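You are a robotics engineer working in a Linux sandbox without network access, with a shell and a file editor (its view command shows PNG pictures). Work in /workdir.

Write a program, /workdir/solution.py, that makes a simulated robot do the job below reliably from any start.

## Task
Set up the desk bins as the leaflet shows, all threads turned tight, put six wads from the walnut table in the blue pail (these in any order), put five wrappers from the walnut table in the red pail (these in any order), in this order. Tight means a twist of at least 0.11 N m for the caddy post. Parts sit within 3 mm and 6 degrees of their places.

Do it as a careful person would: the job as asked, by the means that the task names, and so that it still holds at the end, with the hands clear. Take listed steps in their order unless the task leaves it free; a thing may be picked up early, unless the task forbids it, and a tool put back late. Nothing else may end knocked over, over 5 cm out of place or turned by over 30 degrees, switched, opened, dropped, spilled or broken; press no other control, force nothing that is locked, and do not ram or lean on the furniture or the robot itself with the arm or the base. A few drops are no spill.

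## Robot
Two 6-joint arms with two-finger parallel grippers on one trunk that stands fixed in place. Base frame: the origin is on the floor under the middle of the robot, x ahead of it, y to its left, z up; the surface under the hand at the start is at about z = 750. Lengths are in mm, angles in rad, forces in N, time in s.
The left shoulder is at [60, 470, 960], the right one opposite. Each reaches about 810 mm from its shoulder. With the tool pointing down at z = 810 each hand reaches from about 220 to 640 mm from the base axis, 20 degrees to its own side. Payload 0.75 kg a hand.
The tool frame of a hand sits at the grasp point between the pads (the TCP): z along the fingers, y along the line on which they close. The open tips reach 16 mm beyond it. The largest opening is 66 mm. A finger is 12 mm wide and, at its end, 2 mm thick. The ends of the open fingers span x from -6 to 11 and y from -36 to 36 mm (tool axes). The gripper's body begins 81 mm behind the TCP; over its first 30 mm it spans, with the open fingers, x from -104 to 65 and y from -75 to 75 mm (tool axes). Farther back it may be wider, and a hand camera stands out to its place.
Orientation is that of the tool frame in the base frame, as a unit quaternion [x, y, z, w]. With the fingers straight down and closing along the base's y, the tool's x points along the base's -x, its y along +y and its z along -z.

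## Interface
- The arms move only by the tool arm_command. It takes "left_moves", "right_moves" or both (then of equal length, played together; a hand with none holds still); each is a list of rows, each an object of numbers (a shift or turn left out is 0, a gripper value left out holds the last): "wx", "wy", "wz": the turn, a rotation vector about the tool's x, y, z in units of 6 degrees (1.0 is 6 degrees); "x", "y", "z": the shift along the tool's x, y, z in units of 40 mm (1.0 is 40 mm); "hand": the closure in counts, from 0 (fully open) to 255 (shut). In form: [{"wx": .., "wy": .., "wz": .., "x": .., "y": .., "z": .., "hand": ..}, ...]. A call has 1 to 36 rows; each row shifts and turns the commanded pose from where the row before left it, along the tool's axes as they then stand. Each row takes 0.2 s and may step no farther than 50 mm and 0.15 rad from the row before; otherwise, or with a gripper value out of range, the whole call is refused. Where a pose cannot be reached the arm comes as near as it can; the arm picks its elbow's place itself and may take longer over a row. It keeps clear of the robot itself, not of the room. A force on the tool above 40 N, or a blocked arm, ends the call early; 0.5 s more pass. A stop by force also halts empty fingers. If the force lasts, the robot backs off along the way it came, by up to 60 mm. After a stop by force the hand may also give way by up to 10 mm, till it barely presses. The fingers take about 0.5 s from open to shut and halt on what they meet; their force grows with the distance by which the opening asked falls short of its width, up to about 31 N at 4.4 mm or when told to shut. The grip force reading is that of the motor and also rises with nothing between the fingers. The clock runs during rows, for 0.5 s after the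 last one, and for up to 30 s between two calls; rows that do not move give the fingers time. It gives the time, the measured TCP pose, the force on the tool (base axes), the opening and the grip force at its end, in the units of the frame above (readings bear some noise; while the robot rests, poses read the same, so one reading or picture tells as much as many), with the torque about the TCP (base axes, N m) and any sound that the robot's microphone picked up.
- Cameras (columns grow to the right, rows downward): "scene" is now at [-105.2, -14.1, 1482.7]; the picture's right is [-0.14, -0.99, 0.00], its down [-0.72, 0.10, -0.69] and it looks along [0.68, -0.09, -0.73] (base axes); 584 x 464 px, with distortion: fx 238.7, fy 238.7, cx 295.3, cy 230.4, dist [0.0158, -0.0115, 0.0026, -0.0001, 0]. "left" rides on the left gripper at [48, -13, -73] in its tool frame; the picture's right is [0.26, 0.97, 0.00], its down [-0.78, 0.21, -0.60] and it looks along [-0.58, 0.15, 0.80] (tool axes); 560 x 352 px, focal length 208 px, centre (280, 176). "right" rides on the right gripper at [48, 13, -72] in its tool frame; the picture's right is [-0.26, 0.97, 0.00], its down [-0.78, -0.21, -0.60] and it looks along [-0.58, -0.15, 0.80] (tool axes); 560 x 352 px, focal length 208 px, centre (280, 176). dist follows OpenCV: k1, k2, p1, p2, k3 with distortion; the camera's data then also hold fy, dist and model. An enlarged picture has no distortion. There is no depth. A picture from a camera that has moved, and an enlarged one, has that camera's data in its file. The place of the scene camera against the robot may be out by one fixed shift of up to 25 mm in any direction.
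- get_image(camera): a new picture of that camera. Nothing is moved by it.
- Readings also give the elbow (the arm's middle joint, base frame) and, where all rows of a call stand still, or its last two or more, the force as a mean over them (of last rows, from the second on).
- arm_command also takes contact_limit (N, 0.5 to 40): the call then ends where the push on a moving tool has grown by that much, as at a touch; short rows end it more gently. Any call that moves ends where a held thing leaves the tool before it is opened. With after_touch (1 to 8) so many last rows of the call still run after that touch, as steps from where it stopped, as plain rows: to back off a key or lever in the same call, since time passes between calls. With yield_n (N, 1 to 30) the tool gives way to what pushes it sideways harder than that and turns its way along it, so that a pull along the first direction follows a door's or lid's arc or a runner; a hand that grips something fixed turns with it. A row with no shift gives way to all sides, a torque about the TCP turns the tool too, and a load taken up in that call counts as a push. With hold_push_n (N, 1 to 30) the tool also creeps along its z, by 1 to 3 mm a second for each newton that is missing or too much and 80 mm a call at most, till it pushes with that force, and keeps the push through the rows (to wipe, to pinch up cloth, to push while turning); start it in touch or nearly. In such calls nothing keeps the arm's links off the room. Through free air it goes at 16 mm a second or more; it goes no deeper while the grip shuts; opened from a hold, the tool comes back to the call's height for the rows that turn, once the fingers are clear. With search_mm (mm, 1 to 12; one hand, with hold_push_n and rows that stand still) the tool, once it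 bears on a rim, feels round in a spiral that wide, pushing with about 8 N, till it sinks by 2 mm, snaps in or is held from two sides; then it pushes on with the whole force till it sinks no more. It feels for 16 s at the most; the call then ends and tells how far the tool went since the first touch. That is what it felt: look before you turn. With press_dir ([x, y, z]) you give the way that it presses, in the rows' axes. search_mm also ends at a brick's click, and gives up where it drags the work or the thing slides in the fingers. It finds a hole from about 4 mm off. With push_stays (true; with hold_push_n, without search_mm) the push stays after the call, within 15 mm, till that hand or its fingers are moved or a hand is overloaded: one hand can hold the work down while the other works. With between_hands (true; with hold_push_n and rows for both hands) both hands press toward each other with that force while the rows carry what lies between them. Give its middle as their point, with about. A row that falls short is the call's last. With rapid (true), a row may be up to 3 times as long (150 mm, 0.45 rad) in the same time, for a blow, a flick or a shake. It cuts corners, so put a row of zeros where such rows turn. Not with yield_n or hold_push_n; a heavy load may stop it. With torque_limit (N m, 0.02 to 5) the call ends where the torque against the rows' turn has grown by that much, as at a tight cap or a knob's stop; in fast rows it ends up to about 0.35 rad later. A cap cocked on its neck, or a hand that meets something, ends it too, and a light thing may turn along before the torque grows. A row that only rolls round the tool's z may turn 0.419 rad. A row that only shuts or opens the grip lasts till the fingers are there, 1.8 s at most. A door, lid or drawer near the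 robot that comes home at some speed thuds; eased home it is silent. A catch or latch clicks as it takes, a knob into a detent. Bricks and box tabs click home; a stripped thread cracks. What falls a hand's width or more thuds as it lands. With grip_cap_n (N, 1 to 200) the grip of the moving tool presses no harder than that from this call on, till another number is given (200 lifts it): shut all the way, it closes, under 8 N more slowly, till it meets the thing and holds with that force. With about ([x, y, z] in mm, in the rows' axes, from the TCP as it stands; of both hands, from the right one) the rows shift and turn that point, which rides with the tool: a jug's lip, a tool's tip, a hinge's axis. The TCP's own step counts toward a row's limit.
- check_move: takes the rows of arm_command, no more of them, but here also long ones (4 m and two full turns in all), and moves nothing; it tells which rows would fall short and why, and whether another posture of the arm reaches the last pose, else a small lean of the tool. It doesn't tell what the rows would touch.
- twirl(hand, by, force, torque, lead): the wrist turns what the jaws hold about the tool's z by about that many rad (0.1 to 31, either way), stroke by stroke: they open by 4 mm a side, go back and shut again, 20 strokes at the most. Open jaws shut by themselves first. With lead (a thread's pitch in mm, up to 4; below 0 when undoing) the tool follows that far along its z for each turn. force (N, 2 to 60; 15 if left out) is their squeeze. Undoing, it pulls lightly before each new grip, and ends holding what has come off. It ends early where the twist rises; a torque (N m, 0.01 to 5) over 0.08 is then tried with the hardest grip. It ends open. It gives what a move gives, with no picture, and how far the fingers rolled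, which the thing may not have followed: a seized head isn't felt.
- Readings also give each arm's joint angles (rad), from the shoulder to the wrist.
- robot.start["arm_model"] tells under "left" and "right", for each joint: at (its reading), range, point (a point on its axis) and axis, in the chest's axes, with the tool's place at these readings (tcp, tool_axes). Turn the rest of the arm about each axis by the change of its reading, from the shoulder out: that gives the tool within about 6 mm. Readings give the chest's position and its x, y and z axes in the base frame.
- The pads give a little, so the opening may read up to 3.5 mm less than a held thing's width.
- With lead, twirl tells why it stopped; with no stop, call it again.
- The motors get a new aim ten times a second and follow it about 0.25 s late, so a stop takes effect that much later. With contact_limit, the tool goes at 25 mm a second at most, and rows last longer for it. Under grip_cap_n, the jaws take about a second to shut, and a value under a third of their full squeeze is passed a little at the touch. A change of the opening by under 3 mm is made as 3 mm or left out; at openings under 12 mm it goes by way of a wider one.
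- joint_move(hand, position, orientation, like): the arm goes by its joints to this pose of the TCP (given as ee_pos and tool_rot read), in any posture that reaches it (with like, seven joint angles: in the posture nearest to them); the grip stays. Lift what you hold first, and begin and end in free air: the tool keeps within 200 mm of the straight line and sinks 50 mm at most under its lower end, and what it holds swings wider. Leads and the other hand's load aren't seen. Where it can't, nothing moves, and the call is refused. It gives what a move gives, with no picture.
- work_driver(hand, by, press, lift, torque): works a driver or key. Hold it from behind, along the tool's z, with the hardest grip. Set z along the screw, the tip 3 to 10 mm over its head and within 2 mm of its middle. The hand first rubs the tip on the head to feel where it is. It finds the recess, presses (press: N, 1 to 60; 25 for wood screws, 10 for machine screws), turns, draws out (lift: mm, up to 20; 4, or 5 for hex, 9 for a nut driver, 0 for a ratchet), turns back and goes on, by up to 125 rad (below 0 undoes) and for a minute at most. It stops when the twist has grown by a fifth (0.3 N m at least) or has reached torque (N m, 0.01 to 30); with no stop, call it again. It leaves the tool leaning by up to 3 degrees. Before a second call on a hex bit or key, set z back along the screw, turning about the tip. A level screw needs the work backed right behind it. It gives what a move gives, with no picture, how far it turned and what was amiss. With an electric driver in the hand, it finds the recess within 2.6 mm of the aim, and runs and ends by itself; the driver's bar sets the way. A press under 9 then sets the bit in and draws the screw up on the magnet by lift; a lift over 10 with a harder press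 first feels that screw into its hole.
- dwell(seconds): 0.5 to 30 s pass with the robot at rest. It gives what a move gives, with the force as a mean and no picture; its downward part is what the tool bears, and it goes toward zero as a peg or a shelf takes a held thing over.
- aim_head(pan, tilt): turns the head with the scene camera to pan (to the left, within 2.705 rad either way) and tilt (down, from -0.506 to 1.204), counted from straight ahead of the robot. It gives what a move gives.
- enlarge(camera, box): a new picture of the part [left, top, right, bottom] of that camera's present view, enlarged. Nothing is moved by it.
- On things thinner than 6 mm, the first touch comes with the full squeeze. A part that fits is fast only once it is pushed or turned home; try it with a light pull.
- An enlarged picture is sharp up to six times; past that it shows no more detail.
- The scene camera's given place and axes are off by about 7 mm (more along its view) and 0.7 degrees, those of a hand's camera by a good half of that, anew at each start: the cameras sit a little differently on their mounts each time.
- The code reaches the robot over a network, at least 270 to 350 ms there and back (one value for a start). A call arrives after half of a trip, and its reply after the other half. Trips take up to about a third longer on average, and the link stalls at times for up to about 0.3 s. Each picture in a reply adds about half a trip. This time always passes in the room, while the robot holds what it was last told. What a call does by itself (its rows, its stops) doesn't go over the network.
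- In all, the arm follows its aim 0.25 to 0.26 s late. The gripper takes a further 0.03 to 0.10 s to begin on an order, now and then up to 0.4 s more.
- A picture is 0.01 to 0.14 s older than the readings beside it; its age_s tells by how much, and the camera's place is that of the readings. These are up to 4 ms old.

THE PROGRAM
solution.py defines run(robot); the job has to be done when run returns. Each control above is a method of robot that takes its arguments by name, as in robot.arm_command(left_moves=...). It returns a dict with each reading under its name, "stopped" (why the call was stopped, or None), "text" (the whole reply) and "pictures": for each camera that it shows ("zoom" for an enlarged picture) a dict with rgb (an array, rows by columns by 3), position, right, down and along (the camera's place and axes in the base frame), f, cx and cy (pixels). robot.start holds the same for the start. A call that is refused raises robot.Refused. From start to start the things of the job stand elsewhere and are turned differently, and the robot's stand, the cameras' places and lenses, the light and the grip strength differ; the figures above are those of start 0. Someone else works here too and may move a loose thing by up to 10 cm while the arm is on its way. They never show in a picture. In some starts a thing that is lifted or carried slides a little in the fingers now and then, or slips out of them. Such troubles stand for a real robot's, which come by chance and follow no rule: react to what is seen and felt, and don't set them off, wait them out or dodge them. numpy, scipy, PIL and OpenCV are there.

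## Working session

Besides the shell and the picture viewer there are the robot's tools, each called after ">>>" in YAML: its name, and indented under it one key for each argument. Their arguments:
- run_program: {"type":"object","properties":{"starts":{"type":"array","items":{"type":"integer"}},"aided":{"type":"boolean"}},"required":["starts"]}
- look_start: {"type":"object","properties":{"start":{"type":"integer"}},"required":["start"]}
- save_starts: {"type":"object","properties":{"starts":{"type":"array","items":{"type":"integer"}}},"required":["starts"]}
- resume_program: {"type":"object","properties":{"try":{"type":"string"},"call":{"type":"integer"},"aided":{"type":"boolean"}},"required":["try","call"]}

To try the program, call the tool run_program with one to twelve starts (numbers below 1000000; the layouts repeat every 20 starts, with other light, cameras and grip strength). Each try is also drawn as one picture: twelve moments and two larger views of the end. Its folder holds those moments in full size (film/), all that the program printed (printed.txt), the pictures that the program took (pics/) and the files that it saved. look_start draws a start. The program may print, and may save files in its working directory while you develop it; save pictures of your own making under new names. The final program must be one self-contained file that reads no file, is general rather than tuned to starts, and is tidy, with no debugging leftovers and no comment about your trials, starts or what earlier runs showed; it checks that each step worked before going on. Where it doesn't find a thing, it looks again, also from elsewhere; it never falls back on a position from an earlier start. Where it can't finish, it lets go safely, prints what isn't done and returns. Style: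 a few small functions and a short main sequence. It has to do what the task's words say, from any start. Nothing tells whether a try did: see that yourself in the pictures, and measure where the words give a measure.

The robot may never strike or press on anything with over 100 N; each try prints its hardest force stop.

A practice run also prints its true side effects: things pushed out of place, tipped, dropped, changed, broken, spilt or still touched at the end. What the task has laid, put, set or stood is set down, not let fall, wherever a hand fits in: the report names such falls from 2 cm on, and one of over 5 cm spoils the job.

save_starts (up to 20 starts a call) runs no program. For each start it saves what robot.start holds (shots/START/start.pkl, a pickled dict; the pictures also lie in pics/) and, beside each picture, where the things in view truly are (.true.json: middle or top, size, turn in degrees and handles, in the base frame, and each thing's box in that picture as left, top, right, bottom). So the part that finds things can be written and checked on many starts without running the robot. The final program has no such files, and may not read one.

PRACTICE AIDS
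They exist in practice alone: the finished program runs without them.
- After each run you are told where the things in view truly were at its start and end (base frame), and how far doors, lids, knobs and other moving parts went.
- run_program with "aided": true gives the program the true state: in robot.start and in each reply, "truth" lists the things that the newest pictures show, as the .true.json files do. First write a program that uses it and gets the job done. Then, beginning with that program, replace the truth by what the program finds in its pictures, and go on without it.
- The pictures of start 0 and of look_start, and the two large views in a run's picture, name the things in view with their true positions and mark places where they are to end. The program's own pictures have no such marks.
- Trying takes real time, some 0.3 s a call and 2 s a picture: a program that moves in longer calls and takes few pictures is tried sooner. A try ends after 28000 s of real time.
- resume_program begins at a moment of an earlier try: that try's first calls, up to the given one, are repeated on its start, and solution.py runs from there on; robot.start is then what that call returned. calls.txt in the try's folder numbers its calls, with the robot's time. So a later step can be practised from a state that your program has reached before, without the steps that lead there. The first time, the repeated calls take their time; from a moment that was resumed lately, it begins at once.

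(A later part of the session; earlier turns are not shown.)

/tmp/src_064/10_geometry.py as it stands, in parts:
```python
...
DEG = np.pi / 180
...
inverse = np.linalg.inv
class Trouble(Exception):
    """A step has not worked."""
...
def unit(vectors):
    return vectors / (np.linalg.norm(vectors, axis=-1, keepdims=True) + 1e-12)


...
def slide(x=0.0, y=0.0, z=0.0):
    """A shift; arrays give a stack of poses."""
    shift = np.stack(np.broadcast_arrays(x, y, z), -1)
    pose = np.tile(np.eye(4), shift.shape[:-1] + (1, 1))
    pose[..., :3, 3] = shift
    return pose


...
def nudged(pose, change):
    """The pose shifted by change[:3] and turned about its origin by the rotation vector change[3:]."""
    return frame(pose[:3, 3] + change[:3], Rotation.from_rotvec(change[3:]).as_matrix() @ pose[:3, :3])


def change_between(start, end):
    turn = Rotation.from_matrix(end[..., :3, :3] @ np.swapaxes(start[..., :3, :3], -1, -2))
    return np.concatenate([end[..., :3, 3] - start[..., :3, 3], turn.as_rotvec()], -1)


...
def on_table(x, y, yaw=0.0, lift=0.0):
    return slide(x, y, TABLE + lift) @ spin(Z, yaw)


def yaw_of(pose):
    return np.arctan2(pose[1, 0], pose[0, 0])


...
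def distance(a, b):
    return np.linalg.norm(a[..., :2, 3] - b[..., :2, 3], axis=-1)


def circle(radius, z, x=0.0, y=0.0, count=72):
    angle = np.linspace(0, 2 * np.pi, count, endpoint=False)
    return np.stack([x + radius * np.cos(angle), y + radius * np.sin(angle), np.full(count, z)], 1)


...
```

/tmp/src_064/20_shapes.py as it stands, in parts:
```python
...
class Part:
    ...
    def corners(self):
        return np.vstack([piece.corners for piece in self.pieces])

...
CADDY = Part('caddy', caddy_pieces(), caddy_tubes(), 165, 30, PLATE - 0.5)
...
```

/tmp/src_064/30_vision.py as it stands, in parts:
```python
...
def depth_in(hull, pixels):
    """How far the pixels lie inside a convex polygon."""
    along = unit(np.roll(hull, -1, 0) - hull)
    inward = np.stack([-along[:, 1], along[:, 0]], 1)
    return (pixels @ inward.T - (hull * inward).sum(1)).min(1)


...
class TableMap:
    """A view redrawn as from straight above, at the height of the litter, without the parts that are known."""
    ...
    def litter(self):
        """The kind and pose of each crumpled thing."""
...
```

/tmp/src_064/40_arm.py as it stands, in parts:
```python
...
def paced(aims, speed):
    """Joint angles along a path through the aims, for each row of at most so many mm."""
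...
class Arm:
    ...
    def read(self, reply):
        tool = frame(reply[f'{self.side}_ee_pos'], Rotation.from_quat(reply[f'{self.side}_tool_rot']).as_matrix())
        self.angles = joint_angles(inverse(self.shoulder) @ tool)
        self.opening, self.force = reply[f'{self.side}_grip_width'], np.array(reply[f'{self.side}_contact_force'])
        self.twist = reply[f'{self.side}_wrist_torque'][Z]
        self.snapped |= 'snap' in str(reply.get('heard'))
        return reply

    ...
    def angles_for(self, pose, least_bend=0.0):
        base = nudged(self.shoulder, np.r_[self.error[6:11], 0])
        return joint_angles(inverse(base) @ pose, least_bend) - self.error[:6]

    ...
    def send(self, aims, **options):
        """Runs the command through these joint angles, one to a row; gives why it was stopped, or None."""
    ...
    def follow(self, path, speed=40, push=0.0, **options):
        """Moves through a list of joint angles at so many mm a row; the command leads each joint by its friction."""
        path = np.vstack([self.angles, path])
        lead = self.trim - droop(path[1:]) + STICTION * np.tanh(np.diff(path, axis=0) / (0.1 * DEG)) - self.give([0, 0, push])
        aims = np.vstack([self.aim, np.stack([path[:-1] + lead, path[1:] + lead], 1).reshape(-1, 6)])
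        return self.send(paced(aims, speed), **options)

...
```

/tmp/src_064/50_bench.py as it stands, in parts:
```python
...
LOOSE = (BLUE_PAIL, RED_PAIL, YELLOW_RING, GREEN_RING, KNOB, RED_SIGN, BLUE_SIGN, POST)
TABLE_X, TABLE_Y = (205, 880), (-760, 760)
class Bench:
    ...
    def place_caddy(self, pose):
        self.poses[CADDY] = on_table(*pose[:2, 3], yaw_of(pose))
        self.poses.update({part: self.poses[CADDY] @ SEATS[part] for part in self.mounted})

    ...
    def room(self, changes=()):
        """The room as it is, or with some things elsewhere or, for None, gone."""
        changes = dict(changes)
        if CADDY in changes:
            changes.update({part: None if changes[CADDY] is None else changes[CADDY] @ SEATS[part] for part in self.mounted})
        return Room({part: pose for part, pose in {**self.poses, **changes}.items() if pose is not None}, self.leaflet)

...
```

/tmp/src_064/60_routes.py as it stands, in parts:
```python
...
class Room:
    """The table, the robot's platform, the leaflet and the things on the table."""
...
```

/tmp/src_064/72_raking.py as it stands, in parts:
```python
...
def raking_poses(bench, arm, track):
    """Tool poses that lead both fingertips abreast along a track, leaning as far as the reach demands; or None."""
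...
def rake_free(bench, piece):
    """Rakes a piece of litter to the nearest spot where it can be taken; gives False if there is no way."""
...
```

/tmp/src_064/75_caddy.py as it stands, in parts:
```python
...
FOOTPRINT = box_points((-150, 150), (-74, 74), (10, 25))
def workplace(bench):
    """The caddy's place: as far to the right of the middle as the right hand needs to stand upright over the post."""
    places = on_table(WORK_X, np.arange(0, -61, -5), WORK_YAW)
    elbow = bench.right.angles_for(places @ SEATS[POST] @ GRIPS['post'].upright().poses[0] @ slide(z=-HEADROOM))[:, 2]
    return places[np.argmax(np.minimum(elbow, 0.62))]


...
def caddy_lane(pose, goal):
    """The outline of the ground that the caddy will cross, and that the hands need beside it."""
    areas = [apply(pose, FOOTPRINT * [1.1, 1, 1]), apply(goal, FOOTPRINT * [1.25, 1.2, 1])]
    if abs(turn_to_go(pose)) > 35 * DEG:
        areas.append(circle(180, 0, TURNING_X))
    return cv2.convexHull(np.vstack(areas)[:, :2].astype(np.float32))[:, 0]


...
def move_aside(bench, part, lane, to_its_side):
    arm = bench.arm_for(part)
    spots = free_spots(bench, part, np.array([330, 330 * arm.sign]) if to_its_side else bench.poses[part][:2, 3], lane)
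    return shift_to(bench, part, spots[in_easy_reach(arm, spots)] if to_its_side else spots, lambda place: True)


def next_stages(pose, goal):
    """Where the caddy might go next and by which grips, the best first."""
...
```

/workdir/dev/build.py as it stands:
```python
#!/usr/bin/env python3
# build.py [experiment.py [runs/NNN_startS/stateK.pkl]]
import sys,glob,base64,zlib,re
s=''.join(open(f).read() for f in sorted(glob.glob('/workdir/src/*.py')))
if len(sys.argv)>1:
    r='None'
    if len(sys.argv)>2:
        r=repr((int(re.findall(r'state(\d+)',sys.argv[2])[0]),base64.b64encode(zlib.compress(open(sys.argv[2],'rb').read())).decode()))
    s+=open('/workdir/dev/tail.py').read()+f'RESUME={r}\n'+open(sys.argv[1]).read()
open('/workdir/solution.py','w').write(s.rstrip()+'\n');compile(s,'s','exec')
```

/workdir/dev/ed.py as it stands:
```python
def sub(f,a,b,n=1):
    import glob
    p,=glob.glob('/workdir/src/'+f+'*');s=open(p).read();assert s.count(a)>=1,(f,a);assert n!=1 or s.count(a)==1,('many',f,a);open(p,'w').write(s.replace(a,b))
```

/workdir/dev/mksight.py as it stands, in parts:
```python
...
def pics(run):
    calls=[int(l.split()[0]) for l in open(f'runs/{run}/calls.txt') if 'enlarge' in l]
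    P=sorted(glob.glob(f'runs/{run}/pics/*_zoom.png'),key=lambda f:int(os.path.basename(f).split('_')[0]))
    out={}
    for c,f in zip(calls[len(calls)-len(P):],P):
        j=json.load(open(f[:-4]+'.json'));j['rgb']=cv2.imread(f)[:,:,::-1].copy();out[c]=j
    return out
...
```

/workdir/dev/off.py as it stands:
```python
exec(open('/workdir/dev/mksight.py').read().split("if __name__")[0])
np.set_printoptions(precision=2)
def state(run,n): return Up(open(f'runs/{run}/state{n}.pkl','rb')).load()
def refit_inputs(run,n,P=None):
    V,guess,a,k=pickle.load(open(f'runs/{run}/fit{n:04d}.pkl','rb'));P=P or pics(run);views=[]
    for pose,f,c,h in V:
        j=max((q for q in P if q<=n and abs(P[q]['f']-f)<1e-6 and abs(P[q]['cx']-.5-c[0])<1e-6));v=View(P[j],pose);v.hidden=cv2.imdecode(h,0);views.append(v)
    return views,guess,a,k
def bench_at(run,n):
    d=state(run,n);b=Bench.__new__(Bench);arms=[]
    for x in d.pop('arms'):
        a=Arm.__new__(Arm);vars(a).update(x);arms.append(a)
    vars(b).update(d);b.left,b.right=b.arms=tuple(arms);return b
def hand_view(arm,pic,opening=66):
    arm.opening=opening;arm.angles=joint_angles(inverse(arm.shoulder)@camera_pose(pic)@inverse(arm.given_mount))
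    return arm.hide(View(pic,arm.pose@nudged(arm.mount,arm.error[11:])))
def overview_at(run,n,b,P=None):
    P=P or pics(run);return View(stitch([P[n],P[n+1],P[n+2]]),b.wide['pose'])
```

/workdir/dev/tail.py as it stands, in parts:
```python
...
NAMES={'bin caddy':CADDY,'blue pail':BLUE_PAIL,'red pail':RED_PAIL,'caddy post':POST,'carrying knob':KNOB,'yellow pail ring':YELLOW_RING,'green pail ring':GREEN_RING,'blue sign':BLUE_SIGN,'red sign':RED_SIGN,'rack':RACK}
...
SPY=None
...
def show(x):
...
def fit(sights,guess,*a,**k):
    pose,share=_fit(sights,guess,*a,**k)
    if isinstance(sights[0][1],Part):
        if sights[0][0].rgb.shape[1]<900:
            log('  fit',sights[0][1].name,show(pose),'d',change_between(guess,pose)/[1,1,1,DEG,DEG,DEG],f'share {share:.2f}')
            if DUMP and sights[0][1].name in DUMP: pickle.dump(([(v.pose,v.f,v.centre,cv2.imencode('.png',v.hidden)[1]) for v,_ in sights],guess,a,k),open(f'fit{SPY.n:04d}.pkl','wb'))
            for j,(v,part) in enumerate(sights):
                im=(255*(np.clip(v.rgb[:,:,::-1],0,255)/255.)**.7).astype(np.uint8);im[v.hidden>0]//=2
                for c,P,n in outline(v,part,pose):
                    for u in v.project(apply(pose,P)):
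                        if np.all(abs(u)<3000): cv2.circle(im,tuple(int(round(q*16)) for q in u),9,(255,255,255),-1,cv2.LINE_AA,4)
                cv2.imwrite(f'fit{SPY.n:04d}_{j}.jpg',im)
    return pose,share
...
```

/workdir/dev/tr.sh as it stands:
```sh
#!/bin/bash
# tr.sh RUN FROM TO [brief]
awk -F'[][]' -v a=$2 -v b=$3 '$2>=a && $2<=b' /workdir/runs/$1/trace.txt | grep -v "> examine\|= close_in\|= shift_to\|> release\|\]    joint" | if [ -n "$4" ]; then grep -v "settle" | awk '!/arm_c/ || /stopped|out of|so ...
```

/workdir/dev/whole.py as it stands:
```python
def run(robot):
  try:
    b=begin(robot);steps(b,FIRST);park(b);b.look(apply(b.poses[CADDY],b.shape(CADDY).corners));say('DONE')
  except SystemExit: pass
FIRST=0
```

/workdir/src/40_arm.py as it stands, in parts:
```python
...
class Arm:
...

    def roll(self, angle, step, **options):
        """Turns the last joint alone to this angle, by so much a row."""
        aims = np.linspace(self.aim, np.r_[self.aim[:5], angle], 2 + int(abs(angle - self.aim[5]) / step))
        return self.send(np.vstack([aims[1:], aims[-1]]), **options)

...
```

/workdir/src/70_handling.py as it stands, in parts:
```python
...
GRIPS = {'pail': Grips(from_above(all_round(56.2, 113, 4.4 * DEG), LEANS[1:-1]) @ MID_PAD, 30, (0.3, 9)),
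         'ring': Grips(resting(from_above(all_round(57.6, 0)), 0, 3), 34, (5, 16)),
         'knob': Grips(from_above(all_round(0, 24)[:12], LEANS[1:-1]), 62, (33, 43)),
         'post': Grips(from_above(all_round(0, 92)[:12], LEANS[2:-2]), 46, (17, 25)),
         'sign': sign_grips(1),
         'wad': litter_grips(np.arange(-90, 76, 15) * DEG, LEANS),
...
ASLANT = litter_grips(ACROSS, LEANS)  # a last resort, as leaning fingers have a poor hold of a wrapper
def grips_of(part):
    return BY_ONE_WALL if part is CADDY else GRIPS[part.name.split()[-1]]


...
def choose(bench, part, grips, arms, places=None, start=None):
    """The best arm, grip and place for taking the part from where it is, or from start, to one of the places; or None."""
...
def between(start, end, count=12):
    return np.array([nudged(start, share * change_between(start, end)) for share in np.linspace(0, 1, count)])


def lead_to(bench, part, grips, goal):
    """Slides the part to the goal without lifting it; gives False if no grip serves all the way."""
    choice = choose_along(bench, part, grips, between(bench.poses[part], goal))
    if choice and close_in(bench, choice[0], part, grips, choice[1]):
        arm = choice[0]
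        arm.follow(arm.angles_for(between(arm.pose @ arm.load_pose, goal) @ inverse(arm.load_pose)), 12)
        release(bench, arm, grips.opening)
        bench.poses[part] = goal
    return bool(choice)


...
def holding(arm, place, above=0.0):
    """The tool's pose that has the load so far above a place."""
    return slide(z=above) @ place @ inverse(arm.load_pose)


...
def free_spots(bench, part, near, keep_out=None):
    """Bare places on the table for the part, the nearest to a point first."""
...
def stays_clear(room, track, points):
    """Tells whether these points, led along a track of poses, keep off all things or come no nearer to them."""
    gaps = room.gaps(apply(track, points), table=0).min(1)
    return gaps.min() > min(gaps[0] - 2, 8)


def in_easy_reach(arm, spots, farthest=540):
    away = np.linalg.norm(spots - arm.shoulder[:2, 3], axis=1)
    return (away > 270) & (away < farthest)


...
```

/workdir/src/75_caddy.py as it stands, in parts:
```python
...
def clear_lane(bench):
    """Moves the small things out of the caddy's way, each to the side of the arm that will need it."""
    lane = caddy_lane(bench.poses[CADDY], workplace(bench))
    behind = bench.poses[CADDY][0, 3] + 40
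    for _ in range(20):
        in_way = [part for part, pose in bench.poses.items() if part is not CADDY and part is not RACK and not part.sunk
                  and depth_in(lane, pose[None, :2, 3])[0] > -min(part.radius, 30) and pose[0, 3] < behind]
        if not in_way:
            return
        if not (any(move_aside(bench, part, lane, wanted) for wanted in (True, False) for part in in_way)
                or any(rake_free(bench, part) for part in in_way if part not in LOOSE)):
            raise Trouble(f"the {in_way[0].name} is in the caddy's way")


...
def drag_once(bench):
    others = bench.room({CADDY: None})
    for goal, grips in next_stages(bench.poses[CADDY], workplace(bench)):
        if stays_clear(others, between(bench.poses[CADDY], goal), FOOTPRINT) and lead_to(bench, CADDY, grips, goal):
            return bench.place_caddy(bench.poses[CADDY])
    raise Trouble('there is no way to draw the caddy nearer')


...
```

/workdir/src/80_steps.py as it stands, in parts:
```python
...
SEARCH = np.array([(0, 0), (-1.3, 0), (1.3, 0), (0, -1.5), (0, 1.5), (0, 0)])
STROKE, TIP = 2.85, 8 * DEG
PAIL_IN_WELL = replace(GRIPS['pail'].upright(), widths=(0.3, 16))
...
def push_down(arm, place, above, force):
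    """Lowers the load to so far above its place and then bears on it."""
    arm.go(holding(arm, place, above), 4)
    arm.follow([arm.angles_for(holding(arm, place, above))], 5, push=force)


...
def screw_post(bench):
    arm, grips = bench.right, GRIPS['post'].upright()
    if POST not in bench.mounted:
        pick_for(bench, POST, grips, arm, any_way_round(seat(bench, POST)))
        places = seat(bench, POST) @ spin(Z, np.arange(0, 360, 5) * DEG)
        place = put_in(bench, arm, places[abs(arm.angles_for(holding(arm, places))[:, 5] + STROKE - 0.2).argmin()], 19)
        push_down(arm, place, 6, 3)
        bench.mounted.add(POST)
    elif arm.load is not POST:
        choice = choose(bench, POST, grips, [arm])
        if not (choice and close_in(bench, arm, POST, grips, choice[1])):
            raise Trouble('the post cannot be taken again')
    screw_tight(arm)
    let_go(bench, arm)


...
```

```bash
cd /workdir && cat > /tmp/t.py <<'E'
exec(open('/workdir/dev/off.py').read())
run='064_start61';b=bench_at(run,231);P=pics(run)
print(sorted(k for k in P if 220<k<232))
v=overview_at(run,226,b,P);b.map=TableMap(v,TABLE_X,TABLE_Y,b.kit(),whole_table=True)
for p,q in b.poses.items(): print(p.name,show(q))
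lane=caddy_lane(b.poses[CADDY],workplace(b))
W=[p for p,q in b.poses.items() if p.name=='wrapper' and depth_in(lane,q[None,:2,3])[0]>-30]
for w in W:
    print('in way',show(b.poses[w]),depth_in(lane,b.poses[w][None,:2,3]),[distance(a.shoulder,b.poses[w]) for a in b.arms])
    print('upright',choose(b,w,GRIPS['wrapper'],b.arms) is not None,'aslant',choose(b,w,ASLANT,b.arms) is not None)
    start, kit = b.poses[w], Room(b.kit(), b.leaflet)
    spots = free_spots(b, w, start[:2, 3]);print(len(spots))
    spots = spots[in_easy_reach(b.left, spots, 560) | in_easy_reach(b.right, spots, 560)];print(len(spots))
    tracks = [between(start, on_table(*spot, yaw_of(start)), 6) for spot in spots[::3]]
    clear = [t for t in tracks if stays_clear(kit, t, circle(w.radius, 10, count=12))];print(len(clear))
    for track in clear[:40]:
        back = unit((track[0] - track[-1])[:3, 3])
        behind = slide(*back * (np.linalg.norm(back @ start[:3, :3] * w.corners.max(0)) + 5)) @ track
        print(track[-1,:2,3],[raking_poses(b, a, behind) is not None for a in b.arms],choose(b, w, grips_of(w), b.arms, start=track[-1]) is not None,end='; ')
E
python3 /tmp/t.py
```

```text
[221, 222, 223, 224, 225, 226, 227, 228, 229, 230, 231]
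caddy <[634.39 -93.35 750.  ] y-87.3 t0.0>
rack <[ 505.65 -571.51  750.  ] y-84.1 t0.0>
blue pail <[655.23 144.81 750.  ] y-0.0 t0.0>
red pail <[ 663.48 -371.72  750.  ] y0.0 t0.0>
yellow ring <[747.59 327.39 750.  ] y-0.0 t0.0>
green ring <[ 766.84 -546.46  750.  ] y-0.0 t0.0>
knob <[433.36 257.52 750.  ] y-0.0 t0.0>
red sign <[ 470.83 -575.13  758.  ] y-84.1 t0.0>
blue sign <[ 505.51 -571.41  758.  ] y-84.1 t0.0>
post <[ 541.28 -568.32  758.  ] y0.0 t0.0>
wad <[291.05 275.74 750.  ] y48.0 t0.0>
wrapper <[ 328.72 -329.94  750.  ] y-151.2 t0.0>
wad <[333.87 329.2  750.  ] y77.0 t0.0>
wrapper <[360.71 233.26 750.  ] y60.3 t0.0>
wad <[ 394.21 -547.55  750.  ] y165.0 t0.0>
wad <[ 412.76 -255.48  750.  ] y152.9 t0.0>
wad <[424.47 353.33 750.  ] y79.6 t0.0>
wad <[ 479.46 -446.19  750.  ] y164.9 t0.0>
wrapper <[516.33 249.52 750.  ] y70.0 t0.0>
wrapper <[ 525.32 -329.33  750.  ] y130.6 t0.0>
wrapper <[581.65  90.39 750.  ] y69.3 t0.0>
in way <[581.65  90.39 750.  ] y69.3 t0.0> [32.15] [np.float64(645.1554534362589), np.float64(765.6046707856043)]
upright False aslant False
331
255
57
[499. 143.] [False, False] True; [478. 143.] [False, False] True; [478. 164.] [False, False] True; [457. 164.] [False, False] True; [436.  59.] [False, False] True; [436. 164.] [False, False] True; [415.  59.] [False, False] True; [415. 143.] [False, False] True; [394. 101.] [False, False] True; [394.  38.] [False, False] True; [373. 101.] [False, False] True; [436. -67.] [False, False] True; [415. -46.] [False, False] True; [415. -67.] [False, False] True; [436. -88.] [False, False] True; [394. -46.] [False, False] True; [352. 143.] [False, False] True; [415. -88.] [False, False] True; [352.  -4.] [False, False] True; [331. 101.] [False, False] True; [352. -25.] [False, False] True; [331.  17.] [False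, False] True; [331.  -4.] [False, False] True; [310.  80.] [False, False] True; [310. 122.] [False, False] True; [331. -25.] [False, False] True; [310. 143.] [False, False] True; [562. 374.] [False, False] True; [352. -88.] [False, False] True; [310. -25.] [False, False] True; [289. 143.] [False, False] True; [310. -46.] [False, False] True; [562. 395.] [False, False] True; [541. 395.] [False, False] True; [310. -67.] [False, False] True; [499. 395.] [False, False] True; [ 331. -109.] [False, False] True; [310. -88.] [False, False] True; [289. -67.] [False, False] True; [ 373. -172.] [False, False] True; 
```

```bash
cd /workdir && python3 - <<'E'
exec(open('dev/ed.py').read())
sub('80',"+ STROKE - 0.2).argmin()], 19)","+ STROKE - 0.2).argmin()], STUD)")
sub('80',"        push_down(arm, place, 6, 3)\n","")
sub('80',"STROKE, TIP = 2.85, 8 * DEG","STROKE, TIP, STUD = 2.85, 8 * DEG, 10.5")
sub('70','''        arm.follow(arm.angles_for(between(arm.pose @ arm.load_pose, goal) @ inverse(arm.load_pose)), 12)
''','''        arm.follow(arm.angles_for(between(arm.pose @ arm.load_pose, goal) @ inverse(arm.load_pose)), 12)
        if part is CADDY:
            arm.insist(holding(arm, goal))
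''')
sub('40','''    def roll(self''','''    def insist(self, pose):
        """Leads the command on by what the tool lacks of this pose on the level, as when friction holds its load back."""
        for _ in range(4):
            off = change_between(self.pose, pose) * [1, 1, 0, 0, 0, 1]
            if np.linalg.norm(off[:2]) > 2.5 or abs(off[5]) > 1.5 * DEG:
                self.send(paced([self.aim, self.aim + self.angles_for(nudged(self.pose, off)) - self.angles], 12))

    def roll(self''')
sub('75','''    """Moves the small things out of the caddy's way, each to the side of the arm that will need it."""''',
'''    """Moves the small things out of the caddy's way as far as it can, each to the side of the arm that will need it."""''')
sub('75','''        if not in_way:
            return
        if not (any(move_aside(bench, part, lane, wanted) for wanted in (True, False) for part in in_way)
                or any(rake_free(bench, part) for part in in_way if part not in LOOSE)):
            raise Trouble(f"the {in_way[0].name} is in the caddy's way")
''','''        if not (any(move_aside(bench, part, lane, wanted) for wanted in (True, False) for part in in_way)
                or any(rake_free(bench, part) for part in in_way if part not in LOOSE)):
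            return
''')
sub('75','''    others = bench.room({CADDY: None})
    for goal, grips in next_stages(bench.poses[CADDY], workplace(bench)):
        if stays_clear(others, between(bench.poses[CADDY], goal), FOOTPRINT) and lead_to(bench, CADDY, grips, goal):
            return bench.place_caddy(bench.poses[CADDY])
''','''    """Takes the caddy a stage on; litter that could not be cleared is pushed along if there is no way past it."""
    for passed_over in ((CADDY,), (CADDY, *bench.litter('wad', 'wrapper'))):
        others = bench.room(dict.fromkeys(passed_over))
        for goal, grips in next_stages(bench.poses[CADDY], workplace(bench)):
            if stays_clear(others, between(bench.poses[CADDY], goal), FOOTPRINT) and lead_to(bench, CADDY, grips, goal):
                return bench.place_caddy(bench.poses[CADDY])
''')
E
sed -n '/^def screw_post/,/^def snap_knob/p' src/80*
```

```text
def screw_post(bench):
    arm, grips = bench.right, GRIPS['post'].upright()
    if POST not in bench.mounted:
        pick_for(bench, POST, grips, arm, any_way_round(seat(bench, POST)))
        places = seat(bench, POST) @ spin(Z, np.arange(0, 360, 5) * DEG)
        place = put_in(bench, arm, places[abs(arm.angles_for(holding(arm, places))[:, 5] + STROKE - 0.2).argmin()], STUD)
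        bench.mounted.add(POST)
    elif arm.load is not POST:
        choice = choose(bench, POST, grips, [arm])
        if not (choice and close_in(bench, arm, POST, grips, choice[1])):
            raise Trouble('the post cannot be taken again')
    screw_tight(arm)
    let_go(bench, arm)


def snap_knob(bench, knob):
```

```bash
cd /workdir && python3 - <<'E'
s=open('dev/tail.py').read()
s=s.replace("""f'share {share:.2f}')
""","""f'share {share:.2f}',*[f"TRUE {t['centre']} y{t.get('yaw')} t{t.get('tilt')}".replace('.0','') for t in SPY.truth or () if 'centre' in t and getattr(NAMES.get(t['name']),'name',0)==sights[0][1].name])
""")
open('dev/tail.py','w').write(s)
E
python3 dev/build.py dev/whole.py
```

```text
(no output)
```

>>> run_program:
  starts: [54,56,58,60,61,64,65,66]
  aided: true

```text
start 54: the program ran to its end; ended at 1900 s after 1098 calls; force stops 0; side effects: none; picture: runs/066_start54/film.png
truly, at the start (base frame, mm): bin caddy middle [573.0, 38.0, 765.0], turned -92.0 degrees; blue pail middle [645.0, 327.0, 810.0], turned 91.0 degrees; blue sign middle [438.0, -366.0, 779.0], turned -84.0 degrees; red pail middle [560.0, -215.0, 810.0], turned -4.0 degrees; red sign middle [403.0, -370.0, 779.0], turned -84.0 degrees; caddy post middle [473.0, -362.0, 834.0], turned 96.0 degrees; carrying knob middle [351.0, 572.0, 767.0], turned 28.0 degrees; yellow pail ring middle [600.0, 507.0, 758.0], turned 136.0 degrees; green pail ring middle [776.0, -394.0, 758.0], turned -101.0 degrees; wad middle [300.0, 153.0, 763.0], turned -23.0 degrees; wad middle [591.0, -398.0, 763.0], turned 127.0 degrees; wad middle [424.0, -92.0, 763.0], turned -6.0 degrees; wad middle [416.0, -221.0, 762.0], turned 161.0 degrees; wad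 middle [418.0, 202.0, 762.0], turned 58.0 degrees; wad middle [403.0, 474.0, 761.0], turned -167.0 degrees; wrapper middle [353.0, 360.0, 760.0], turned -68.0 degrees
truly, at the end (base frame, mm): bin caddy middle [352.0, 3.0, 765.0], turned -91.0 degrees; blue pail middle [367.0, 84.0, 818.0], turned -89.0 degrees; blue sign middle [293.0, 83.0, 779.0], turned -91.0 degrees; red pail middle [364.0, -79.0, 818.0], turned -89.0 degrees; red sign middle [290.0, -76.0, 779.0], turned -91.0 degrees; caddy post middle [366.0, 3.0, 842.0], turned -15.0 degrees; carrying knob middle [366.0, 3.0, 923.0], turned 27.0 degrees; yellow pail ring middle [367.0, 84.0, 874.0], turned 46.0 degrees; green pail ring middle [364.0, -79.0, 874.0], turned -12.0 degrees; wad middle [339.0, 92.0, 776.0], turned 132.0 degrees; blue pail top [367.0, 84.0, 762.0], turned -89.0 degrees; wad middle [354.0, 57.0, 773.0], turned -16.0 degrees; wad middle [391.0, 72.0, 777.0], turned -98.0 degrees; wad middle [368.0, 98.0, 776.0], turned -98.0 degrees; wad middle [365.0, 73.0, 798.0], turned -121.0 degrees; wad middle [395.0, 106.0, 791.0], turned -49.0 degrees
[989] trouble bin_piece wrapper red pail : the wrapper has slipped out of the fingers
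[1044] trouble bin_piece wrapper red pail : the wrapper has slipped out of the fingers
[1098] DONE

start 56: the program ran to its end; ended at 1566 s after 903 calls; force stops 0; side effects: none; picture: runs/066_start56/film.png
truly, at the start (base frame, mm): bin caddy middle [578.0, -4.0, 765.0], turned -92.0 degrees; blue pail middle [613.0, 228.0, 810.0], turned -84.0 degrees; blue sign middle [339.0, -352.0, 779.0], turned -93.0 degrees; red pail middle [612.0, -289.0, 810.0], turned -5.0 degrees; red sign middle [304.0, -350.0, 779.0], turned -93.0 degrees; caddy post middle [374.0, -353.0, 834.0], turned 87.0 degrees; carrying knob middle [460.0, 440.0, 767.0], turned 117.0 degrees; yellow pail ring middle [780.0, 423.0, 758.0], turned -106.0 degrees; green pail ring middle [595.0, -478.0, 758.0], turned -75.0 degrees; wad middle [332.0, 330.0, 761.0], turned 63.0 degrees; wad middle [346.0, -442.0, 763.0], turned 155.0 degrees; wad middle [396.0, 112.0, 763.0], turned -31.0 degrees; wad middle [337.0, -55.0, 762.0], turned -136.0 degrees; wad middle [318.0, 238.0, 762.0], turned -4.0 degrees; wad middle [330.0, 24.0, 763.0], turned -64.0 degrees; wrapper middle [360.0, -214.0, 759.0], turned 109.0 degrees
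truly, at the end (base frame, mm): bin caddy middle [349.0, 2.0, 765.0], turned -93.0 degrees; blue pail middle [367.0, 80.0, 818.0], turned -93.0 degrees; blue sign middle [292.0, 85.0, 779.0], turned -93.0 degrees; red pail middle [359.0, -77.0, 818.0], turned -93.0 degrees; red sign middle [283.0, -73.0, 779.0], turned -93.0 degrees; caddy post middle [362.0, 2.0, 842.0], turned 164.0 degrees; carrying knob middle [362.0, 2.0, 923.0], turned 24.0 degrees; yellow pail ring middle [367.0, 80.0, 874.0], turned -108.0 degrees; green pail ring middle [359.0, -77.0, 874.0], turned -21.0 degrees; wad middle [379.0, 49.0, 779.0], turned 20.0 degrees; blue pail top [367.0, 80.0, 762.0], turned -93.0 degrees; wad middle [367.0, 80.0, 774.0], turned 140.0 degrees; wad middle [343.0, 106.0, 792.0], turned 75.0 degrees; wad middle [376.0, 111.0, 777.0], turned -21.0 degrees; wad middle [398.0, 78.0, 781.0], turned 36.0 degrees; wrapper middle [333.0, -93.0, 787.0], turned 24.0 degrees
[903] DONE

start 58: the program ran to its end; ended at 2670 s after 1477 calls; force stops 0; side effects: none; picture: runs/066_start58/film.png
truly, at the start (base frame, mm): bin caddy middle [560.0, -64.0, 765.0], turned -92.0 degrees; blue pail middle [631.0, 233.0, 810.0], turned 83.0 degrees; blue sign middle [445.0, -480.0, 779.0], turned -77.0 degrees; red pail middle [595.0, -305.0, 810.0], turned -90.0 degrees; red sign middle [411.0, -488.0, 779.0], turned -77.0 degrees; caddy post middle [479.0, -472.0, 834.0], turned 103.0 degrees; carrying knob middle [519.0, 252.0, 767.0], turned -67.0 degrees; yellow pail ring middle [620.0, 456.0, 758.0], turned 49.0 degrees; green pail ring middle [597.0, -489.0, 758.0], turned -82.0 degrees; wad middle [426.0, 99.0, 763.0], turned -164.0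 degrees; wad middle [433.0, -66.0, 763.0], turned 93.0 degrees; wad middle [362.0, 340.0, 762.0], turned 39.0 degrees; wad middle [283.0, -421.0, 762.0], turned -67.0 degrees; wad middle [298.0, 70.0, 761.0], turned 0.0 degrees; wad middle [481.0, -327.0, 763.0], turned 105.0 degrees; wrapper middle [512.0, 158.0, 760.0], turned 11.0 degrees
truly, at the end (base frame, mm): bin caddy middle [345.0, 4.0, 765.0], turned -90.0 degrees; blue pail middle [358.0, 86.0, 818.0], turned -92.0 degrees; blue sign middle [283.0, 83.0, 779.0], turned -89.0 degrees; red pail middle [359.0, -75.0, 818.0], turned -90.0 degrees; red sign middle [285.0, -75.0, 779.0], turned -90.0 degrees; caddy post middle [359.0, 4.0, 842.0], turned -16.0 degrees; carrying knob middle [359.0, 4.0, 923.0], turned -96.0 degrees; yellow pail ring middle [358.0, 86.0, 874.0], turned -12.0 degrees; green pail ring middle [359.0, -75.0, 874.0], turned 12.0 degrees; wad middle [358.0, 88.0, 773.0], turned 29.0 degrees; blue pail top [358.0, 86.0, 762.0], turned -92.0 degrees; wad middle [325.0, 91.0, 778.0], turned -84.0 degrees; wad middle [390.0, 74.0, 778.0], turned -111.0 degrees; wad middle [356.0, 60.0, 780.0], turned 53.0 degrees; wad middle [384.0, 110.0, 787.0], turned -39.0 degrees; wrapper middle [345.0, -75.0, 771.0], turned -89.0 degrees
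[1014] trouble bin_piece wrapper red pail : the wrapper has slipped out of the fingers
[1056] trouble bin_piece wrapper red pail : no further wrapper is to be had
[1098] trouble bin_piece wrapper red pail : no further wrapper is to be had
[1140] trouble bin_piece wrapper red pail : no further wrapper is to be had
[1182] trouble bin_piece wrapper red pail : no further wrapper is to be had
[1224] trouble bin_piece wrapper red pail : no further wrapper is to be had
[1266] trouble bin_piece wrapper red pail : no further wrapper is to be had
[1308] trouble bin_piece wrapper red pail : no further wrapper is to be had
[1350] trouble bin_piece wrapper red pail : no further wrapper is to be had
[1392] trouble bin_piece wrapper red pail : no further wrapper is to be had
[1435] trouble bin_piece wrapper red pail : no further wrapper is to be had
[1477] trouble bin_piece wrapper red pail : no further wrapper is to be had
[1477] FAILED attempt Trouble(Trouble('no further wrapper is to be had'))

start 60: the program ran to its end; ended at 1719 s after 950 calls; force stops 0; side effects: none; picture: runs/066_start60/film.png
truly, at the start (base frame, mm): bin caddy middle [580.0, -99.0, 765.0], turned -88.0 degrees; blue pail middle [664.0, 139.0, 810.0], turned 90.0 degrees; blue sign middle [516.0, -536.0, 779.0], turned -112.0 degrees; red pail middle [629.0, -343.0, 810.0], turned 171.0 degrees; red sign middle [484.0, -523.0, 779.0], turned -112.0 degrees; caddy post middle [549.0, -549.0, 834.0], turned 68.0 degrees; carrying knob middle [599.0, 267.0, 767.0], turned -85.0 degrees; yellow pail ring middle [749.0, 300.0, 758.0], turned -24.0 degrees; green pail ring middle [684.0, -509.0, 758.0], turned 98.0 degrees; wad middle [388.0, -365.0, 763.0], turned -69.0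 degrees; blue pail top [664.0, 139.0, 754.0], turned 90.0 degrees; wad middle [368.0, 16.0, 763.0], turned -30.0 degrees; wad middle [478.0, -347.0, 763.0], turned -31.0 degrees; wad middle [297.0, -339.0, 762.0], turned -31.0 degrees; wad middle [430.0, 150.0, 761.0], turned -76.0 degrees; wad middle [348.0, 145.0, 762.0], turned 12.0 degrees
truly, at the end (base frame, mm): bin caddy middle [345.0, -13.0, 765.0], turned -92.0 degrees; blue pail middle [363.0, 65.0, 818.0], turned -92.0 degrees; blue sign middle [288.0, 70.0, 779.0], turned -92.0 degrees; red pail middle [354.0, -93.0, 818.0], turned -91.0 degrees; red sign middle [281.0, -89.0, 779.0], turned -92.0 degrees; caddy post middle [359.0, -13.0, 842.0], turned -9.0 degrees; carrying knob middle [359.0, -13.0, 923.0], turned -147.0 degrees; yellow pail ring middle [363.0, 65.0, 874.0], turned -26.0 degrees; green pail ring middle [354.0, -93.0, 874.0], turned -173.0 degrees; wad middle [346.0, 93.0, 777.0], turned 41.0 degrees; blue pail top [363.0, 65.0, 762.0], turned -92.0 degrees; wad middle [337.0, 54.0, 779.0], turned 88.0 degrees; wad middle [368.0, 65.0, 773.0], turned 148.0 degrees; wad middle [389.0, 88.0, 778.0], turned 134.0 degrees; wad middle [370.0, 72.0, 796.0], turned 109.0 degrees; wrapper middle [353.0, -102.0, 771.0], turned -51.0 degrees
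[950] DONE

start 61: the program ran to its end; ended at 1926 s after 1091 calls; force stops 0; side effects: none; picture: runs/066_start61/film.png
truly, at the start (base frame, mm): bin caddy middle [630.0, -90.0, 765.0], turned -87.0 degrees; blue pail middle [647.0, 147.0, 810.0], turned 8.0 degrees; blue sign middle [505.0, -569.0, 779.0], turned -84.0 degrees; red pail middle [661.0, -368.0, 810.0], turned 101.0 degrees; red sign middle [470.0, -573.0, 779.0], turned -84.0 degrees; caddy post middle [540.0, -565.0, 834.0], turned 96.0 degrees; carrying knob middle [424.0, 258.0, 767.0], turned 85.0 degrees; yellow pail ring middle [739.0, 331.0, 758.0], turned -157.0 degrees; green pail ring middle [768.0, -543.0, 758.0], turned 145.0 degrees; wad middle [474.0, -65.0, 763.0], turned -36.0 degrees; wad middle [375.0, -2.0, 763.0], turned 25.0 degrees; wad middle [491.0, -144.0, 762.0], turned 149.0 degrees; wad middle [420.0, 357.0, 761.0], turned -63.0 degrees; wad middle [477.0, -444.0, 763.0], turned -166.0 degrees; wad middle [394.0, -548.0, 762.0], turned 8.0 degrees; wrapper middle [467.0, 175.0, 760.0], turned 178.0 degrees
truly, at the end (base frame, mm): bin caddy middle [346.0, -1.0, 765.0], turned -90.0 degrees; blue pail middle [360.0, 79.0, 818.0], turned -87.0 degrees; blue sign middle [285.0, 80.0, 779.0], turned -91.0 degrees; red pail middle [359.0, -81.0, 818.0], turned -93.0 degrees; red sign middle [285.0, -80.0, 779.0], turned -90.0 degrees; caddy post middle [360.0, 0.0, 842.0], turned 106.0 degrees; carrying knob middle [360.0, 0.0, 923.0], turned 55.0 degrees; yellow pail ring middle [360.0, 79.0, 874.0], turned -156.0 degrees; green pail ring middle [359.0, -81.0, 874.0], turned 172.0 degrees; wad middle [359.0, 80.0, 775.0], turned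 -28.0 degrees; blue pail top [360.0, 79.0, 762.0], turned -87.0 degrees; wad middle [369.0, 84.0, 798.0], turned -110.0 degrees; wad middle [348.0, 53.0, 778.0], turned 155.0 degrees; wad middle [393.0, 87.0, 777.0], turned -70.0 degrees; wad middle [376.0, 112.0, 809.0], turned 145.0 degrees; wrapper middle [347.0, -76.0, 772.0], turned 69.0 degrees
[153] trouble fetch_caddy 1 : the wrapper has slipped out of the fingers
[785] trouble bin_piece wad blue pail : the wad is no longer where it was
[954] trouble bin_piece wrapper red pail : the wrapper has slipped out of the fingers
[1002] trouble bin_piece wrapper red pail : the wrapper could not be taken
[1015] trouble in recover: the wrapper has slipped out of the fingers
[1026] trouble bin_piece wrapper red pail : the wrapper is no longer where it was
[1091] DONE

start 64: the program ran to its end; ended at 1646 s after 921 calls; force stops 1, the hardest at 40 N; side effects: none; picture: runs/066_start64/film.png
truly, at the start (base frame, mm): bin caddy middle [576.0, -62.0, 765.0], turned 78.0 degrees; blue pail middle [616.0, 179.0, 810.0], turned -95.0 degrees; blue sign middle [469.0, -429.0, 779.0], turned -90.0 degrees; red pail middle [603.0, -310.0, 810.0], turned -94.0 degrees; red sign middle [434.0, -429.0, 779.0], turned -90.0 degrees; caddy post middle [504.0, -429.0, 834.0], turned 90.0 degrees; carrying knob middle [519.0, 460.0, 767.0], turned 32.0 degrees; yellow pail ring middle [763.0, 374.0, 758.0], turned -18.0 degrees; green pail ring middle [718.0, -512.0, 758.0], turned 29.0 degrees; wad middle [495.0, 191.0, 762.0], turned -63.0 degrees; wad middle [411.0, -18.0, 761.0], turned 5.0 degrees; wad middle [346.0, -344.0, 762.0], turned -51.0 degrees; wad middle [265.0, -23.0, 763.0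], turned -37.0 degrees; wad middle [387.0, 165.0, 763.0], turned -158.0 degrees; wad middle [466.0, -323.0, 763.0], turned 141.0 degrees; wrapper middle [393.0, -113.0, 760.0], turned 159.0 degrees
truly, at the end (base frame, mm): bin caddy middle [347.0, 1.0, 765.0], turned -90.0 degrees; blue pail middle [361.0, 80.0, 818.0], turned -93.0 degrees; blue sign middle [285.0, 81.0, 779.0], turned -90.0 degrees; red pail middle [360.0, -80.0, 818.0], turned -91.0 degrees; red sign middle [286.0, -78.0, 779.0], turned -90.0 degrees; caddy post middle [361.0, 1.0, 842.0], turned -74.0 degrees; carrying knob middle [361.0, 1.0, 923.0], turned -58.0 degrees; yellow pail ring middle [361.0, 80.0, 874.0], turned -112.0 degrees; green pail ring middle [360.0, -80.0, 874.0], turned 123.0 degrees; wad middle [395.0, 82.0, 778.0], turned 91.0 degrees; blue pail top [361.0, 80.0, 762.0], turned -93.0 degrees; wad middle [340.0, 107.0, 778.0], turned 39.0 degrees; wad middle [361.0, 44.0, 778.0], turned -178.0 degrees; wad middle [361.0, 84.0, 774.0], turned -150.0 degrees; wad middle [372.0, 66.0, 798.0], turned 30.0 degrees; wad middle [376.0, 112.0, 786.0], turned 151.0 degrees
[112] trouble fetch_caddy 1 : the wrapper did not come up
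[213] trouble fetch_caddy 1 : the fingers missed the caddy
[921] DONE

start 65: the program ran to its end; ended at 1693 s after 989 calls; force stops 0; side effects: none; picture: runs/066_start65/film.png
truly, at the start (base frame, mm): bin caddy middle [514.0, 153.0, 765.0], turned -85.0 degrees; blue pail middle [627.0, 412.0, 810.0], turned -114.0 degrees; blue sign middle [378.0, -298.0, 779.0], turned -112.0 degrees; red pail middle [602.0, -98.0, 810.0], turned -178.0 degrees; red sign middle [345.0, -285.0, 779.0], turned -112.0 degrees; caddy post middle [410.0, -311.0, 834.0], turned 68.0 degrees; carrying knob middle [511.0, 458.0, 767.0], turned -2.0 degrees; yellow pail ring middle [669.0, 641.0, 758.0], turned 74.0 degrees; green pail ring middle [730.0, -355.0, 758.0], turned 54.0 degrees; wad middle [424.0, 503.0, 761.0], turned 179.0 degrees; wad middle [683.0, 131.0, 763.0], turned -179.0 degrees; wad middle [301.0, -116.0, 763.0], turned -57.0 degrees; wad middle [409.0, -102.0, 762.0], turned -87.0 degrees; wad middle [374.0, 84.0, 763.0], turned -53.0 degrees; wad middle [280.0, 174.0, 762.0], turned 161.0 degrees; wrapper middle [727.0, -218.0, 760.0], turned 16.0 degrees
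truly, at the end (base frame, mm): bin caddy middle [343.0, 13.0, 765.0], turned -93.0 degrees; blue pail middle [363.0, 92.0, 818.0], turned -94.0 degrees; blue sign middle [287.0, 96.0, 779.0], turned -93.0 degrees; red pail middle [354.0, -67.0, 818.0], turned -94.0 degrees; red sign middle [277.0, -65.0, 779.0], turned -93.0 degrees; caddy post middle [357.0, 12.0, 842.0], turned -77.0 degrees; carrying knob middle [357.0, 12.0, 923.0], turned -94.0 degrees; yellow pail ring middle [363.0, 92.0, 874.0], turned -20.0 degrees; green pail ring middle [354.0, -67.0, 874.0], turned 140.0 degrees; wad middle [363.0, 105.0, 796.0], turned 167.0 degrees; blue pail top [363.0, 92.0, 762.0], turned -94.0 degrees; wad middle [377.0, 118.0, 780.0], turned -72.0 degrees; wad middle [361.0, 87.0, 774.0], turned 175.0 degrees; wad middle [331.0, 103.0, 778.0], turned 70.0 degrees; wad middle [335.0, 73.0, 799.0], turned 147.0 degrees; wrapper middle [374.0, -61.0, 782.0], turned -75.0 degrees
[127] trouble fetch_caddy 1 : the wad has slipped out of the fingers
[496] trouble mount yellow ring . : the yellow ring is not to be seen
[501] trouble mount yellow ring . : the yellow ring is not to be seen
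[744] trouble bin_piece wad blue pail : the wad has slipped out of the fingers
[989] DONE

start 66: the program ran to its end; ended at 1484 s after 846 calls; force stops 0; side effects: none; picture: runs/066_start66/film.png
truly, at the start (base frame, mm): bin caddy middle [537.0, -57.0, 765.0], turned -89.0 degrees; blue pail middle [599.0, 182.0, 810.0], turned -94.0 degrees; blue sign middle [424.0, -507.0, 779.0], turned -109.0 degrees; red pail middle [665.0, -346.0, 810.0], turned -93.0 degrees; red sign middle [391.0, -495.0, 779.0], turned -109.0 degrees; caddy post middle [458.0, -518.0, 834.0], turned 71.0 degrees; carrying knob middle [568.0, 295.0, 767.0], turned 88.0 degrees; yellow pail ring middle [615.0, 453.0, 758.0], turned 149.0 degrees; green pail ring middle [673.0, -549.0, 758.0], turned -168.0 degrees; wad middle [673.0, -130.0, 762.0], turned 105.0 degrees; wad middle [409.0, -277.0, 762.0], turned -145.0 degrees; wad middle [305.0, -287.0, 763.0], turned 164.0 degrees; wad middle [346.0, 339.0, 763.0], turned -81.0 degrees; wad middle [272.0, 10.0, 761.0], turned 76.0 degrees; wad middle [320.0, -168.0, 763.0], turned 167.0 degrees; wrapper middle [361.0, 130.0, 760.0], turned -18.0 degrees
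truly, at the end (base frame, mm): bin caddy middle [346.0, -6.0, 765.0], turned -92.0 degrees; blue pail middle [362.0, 73.0, 818.0], turned -92.0 degrees; blue sign middle [289.0, 77.0, 779.0], turned -92.0 degrees; red pail middle [355.0, -86.0, 818.0], turned -91.0 degrees; red sign middle [282.0, -82.0, 779.0], turned -92.0 degrees; caddy post middle [360.0, -6.0, 842.0], turned -81.0 degrees; carrying knob middle [360.0, -6.0, 923.0], turned 56.0 degrees; yellow pail ring middle [362.0, 73.0, 874.0], turned 54.0 degrees; green pail ring middle [355.0, -86.0, 874.0], turned -76.0 degrees; wad middle [365.0, 76.0, 773.0], turned -138.0 degrees; blue pail top [362.0, 73.0, 762.0], turned -92.0 degrees; wad middle [375.0, 43.0, 775.0], turned -163.0 degrees; wad middle [345.0, 99.0, 779.0], turned 173.0 degrees; wad middle [397.0, 74.0, 781.0], turned -98.0 degrees; wad middle [337.0, 50.0, 780.0], turned 126.0 degrees; wad middle [379.0, 94.0, 796.0], turned -108.0 degrees
[137] trouble fetch_caddy 1 : the fingers met something on their way to the caddy
[270] trouble mount knob . : the fingers missed the knob
[846] DONE
```

```bash
cd /workdir && W=200 dev/tr.sh 066_start58 985 1022 | grep -v "trim\|weigh" | head -60; ls runs/066_start58/*.txt runs/066_start58/*.json 2>/dev/null | head
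```

```text
[985] arm_c l n=1 p=[534.4 321. 767. ] F=[-2. 0.6 3.6] w=65.9 T=-0.01 t=1663.8
[986] arm_c l n=1 p=[534.5 321. 766.9] F=[-3.1 1.3 6.8] w=65.9 T=-0.05 t=1664.9
[987] arm_c l n=1 {'grip_cap_n': 12} p=[531.5 318. 766.2] F=[-6.7 2. 8.5] w=36.5 T=-0.03 t=1670.5
[988] arm_c l n=1 p=[531.5 317.9 766.4] F=[-1.6 1.1 2.8] w=36.5 T=-0.06 t=1672.1
[989] arm_c l n=1 {'grip_cap_n': 20} p=[531.5 317.8 766.4] F=[-1.3 0.6 0.2] w=36.2 T=0.01 t=1673.2
[990] arm_c l n=4 p=[529.2 319.2 775.5] F=[-0.4 0.5 -2.9] w=36.2 T=0.01 t=1674.8
[990] > put_in_pail left red pail
[990] > way_into left red pail 46.20
[990] = way_into left red pail 46.20 -> (<[358.5 -76.4 882. ] y-76.9 t16.0>,.) 0.2s
[991] arm_c l n=27 p=[348.2 -70. 920.6] F=[ 1.9 -3.9 2.2] w=36.2 T=-0.02 t=1681.6
[993] fit caddy <[343.5 3.4 750. ] y-89.3 t0.0> d [ 0. -0. 0. 0. -0. -0.] share 0.78 TRUE [345, 4, 765] y-90 t0
[994] arm_c l n=6 p=[355.6 -85.1 867.7] F=[-4.6 8.5 -0.7] w=36.2 T=-0.01 t=1684.9
[995] arm_c l n=1 p=[355.7 -86.1 868.3] F=[-2.7 5.8 0.4] w=46.1 T=0.0 t=1686.2
[996] arm_c l n=5 p=[349.6 -73.1 912.1] F=[ 4.7 -10.3 -0.2] w=46.1 T=0.01 t=1688.0
[997] arm_c l n=1 p=[349.4 -72.6 912. ] F=[ 2.7 -6.2 -0.6] w=65.9 T=-0.01 t=1689.3
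[997] checkpoint put wrapper 4 in the red pail 997
[997] STEP put wrapper 5 in the red pail
[997] > close_in right wrapper . <[-5. 0. 19.9] y150.0 t40.0>
[998] arm_c l n=20 p=[ 286.1 522.4 1080.6] F=[3.1 0.5 2.5] w=65.9 T=-0.01 t=1696.3
[1000] arm_c r n=14 p=[ 661.7 -255.2 832.7] F=[-6.7 -1. 0.3] w=65.9 T=0.13 t=1701.0
[1001] = examine right wrapper -> True 0.0s
[1002] arm_c r n=3 p=[ 679.4 -249.7 799.4] F=[-9.2 -1.7 1.3] w=65.9 T=-0.08 t=1703.3
[1002] settle [-1.3 -2.3 1.1 -0.4 -0.2 -0.1] -> [-1.3 -2.3 1.1 -0.4 -0.2 -0.1] 0
[1003] arm_c r n=5 {'contact_limit': 10} p=[ 685.8 -231.2 777.7] F=[-10.4 -2.1 2.2] w=65.9 T=-0.14 t=1705.4
[1004] arm_c r n=1 p=[ 686.6 -231. 776. ] F=[-10.4 -2.5 2.4] w=65.9 T=-0.12 t=1706.5
[1005] arm_c r n=1 p=[ 686.5 -231. 775.5] F=[-6.3 -1.1 2.1] w=65.9 T=-0.01 t=1707.5
[1006] arm_c r n=1 p=[ 686.2 -231.1 773.9] F=[-6.8 -1.7 4. ] w=65.9 T=0.08 t=1708.6
[1007] arm_c r n=1 p=[ 686.4 -231. 774. ] F=[-4.9 -3.1 3.8] w=65.9 T=0.18 t=1709.7
[1008] arm_c r n=1 p=[ 687.1 -231.1 774.3] F=[-0.7 -1.5 4.2] w=65.9 T=0.18 t=1710.7
[1009] arm_c r n=1 p=[ 687.2 -231.2 774.3] F=[-6.4 -2.6 6.9] w=65.9 T=0.17 t=1711.8 right hand out of reach, approached as far as the arm can: row 1 (row 1: joint 2 at its end (1 is at the shoulder); 
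[1010] arm_c r n=1 {'grip_cap_n': 12} p=[ 687.5 -229.3 774. ] F=[-4.7 -1. 5.1] w=39.0 T=0.02 t=1715.6
[1011] arm_c r n=1 p=[ 691.5 -226.9 780. ] F=[-2.1 -0.9 6.7] w=30.1 T=-0.07 t=1718.1
[1012] arm_c r n=1 {'grip_cap_n': 20} p=[ 691. -227.3 779.3] F=[2.5 0.2 1.4] w=0.0 T=0.0 t=1720.1 stopped in row 1 (right hand): the held thing left the tool
[1013] arm_c r n=1 p=[ 691. -227.3 779.4] F=[ 3.4 0.2 -0.8] w=16.0 T=0.0 t=1721.2
[1014] arm_c r n=4 p=[ 677.9 -255.2 806.7] F=[10.6 0.7 -3.7] w=16.0 T=0.04 t=1722.9
[1014] ! close_in the wrapper has slipped out of the fingers
[1014] ## trouble bin_piece wrapper red pail : the wrapper has slipped out of the fingers
[1014] checkpoint trouble 1014
[1014] > recover
[1015] arm_c r n=15 p=[ 285.1 -520.6 1084.7] F=[3.6 0.6 1.4] w=16.0 T=0.03 t=1726.7
[1020] fit caddy <[343.7 3.4 750. ] y-89.3 t0.0> d [ 0.2 0. 0. 0. -0. -0.1] share 0.64 TRUE [345, 4, 765] y-90 t0
[1020] > seek wrapper red pail a(9, 4, 4)
runs/066_start58/calls.txt
runs/066_start58/printed.txt
runs/066_start58/trace.txt
```

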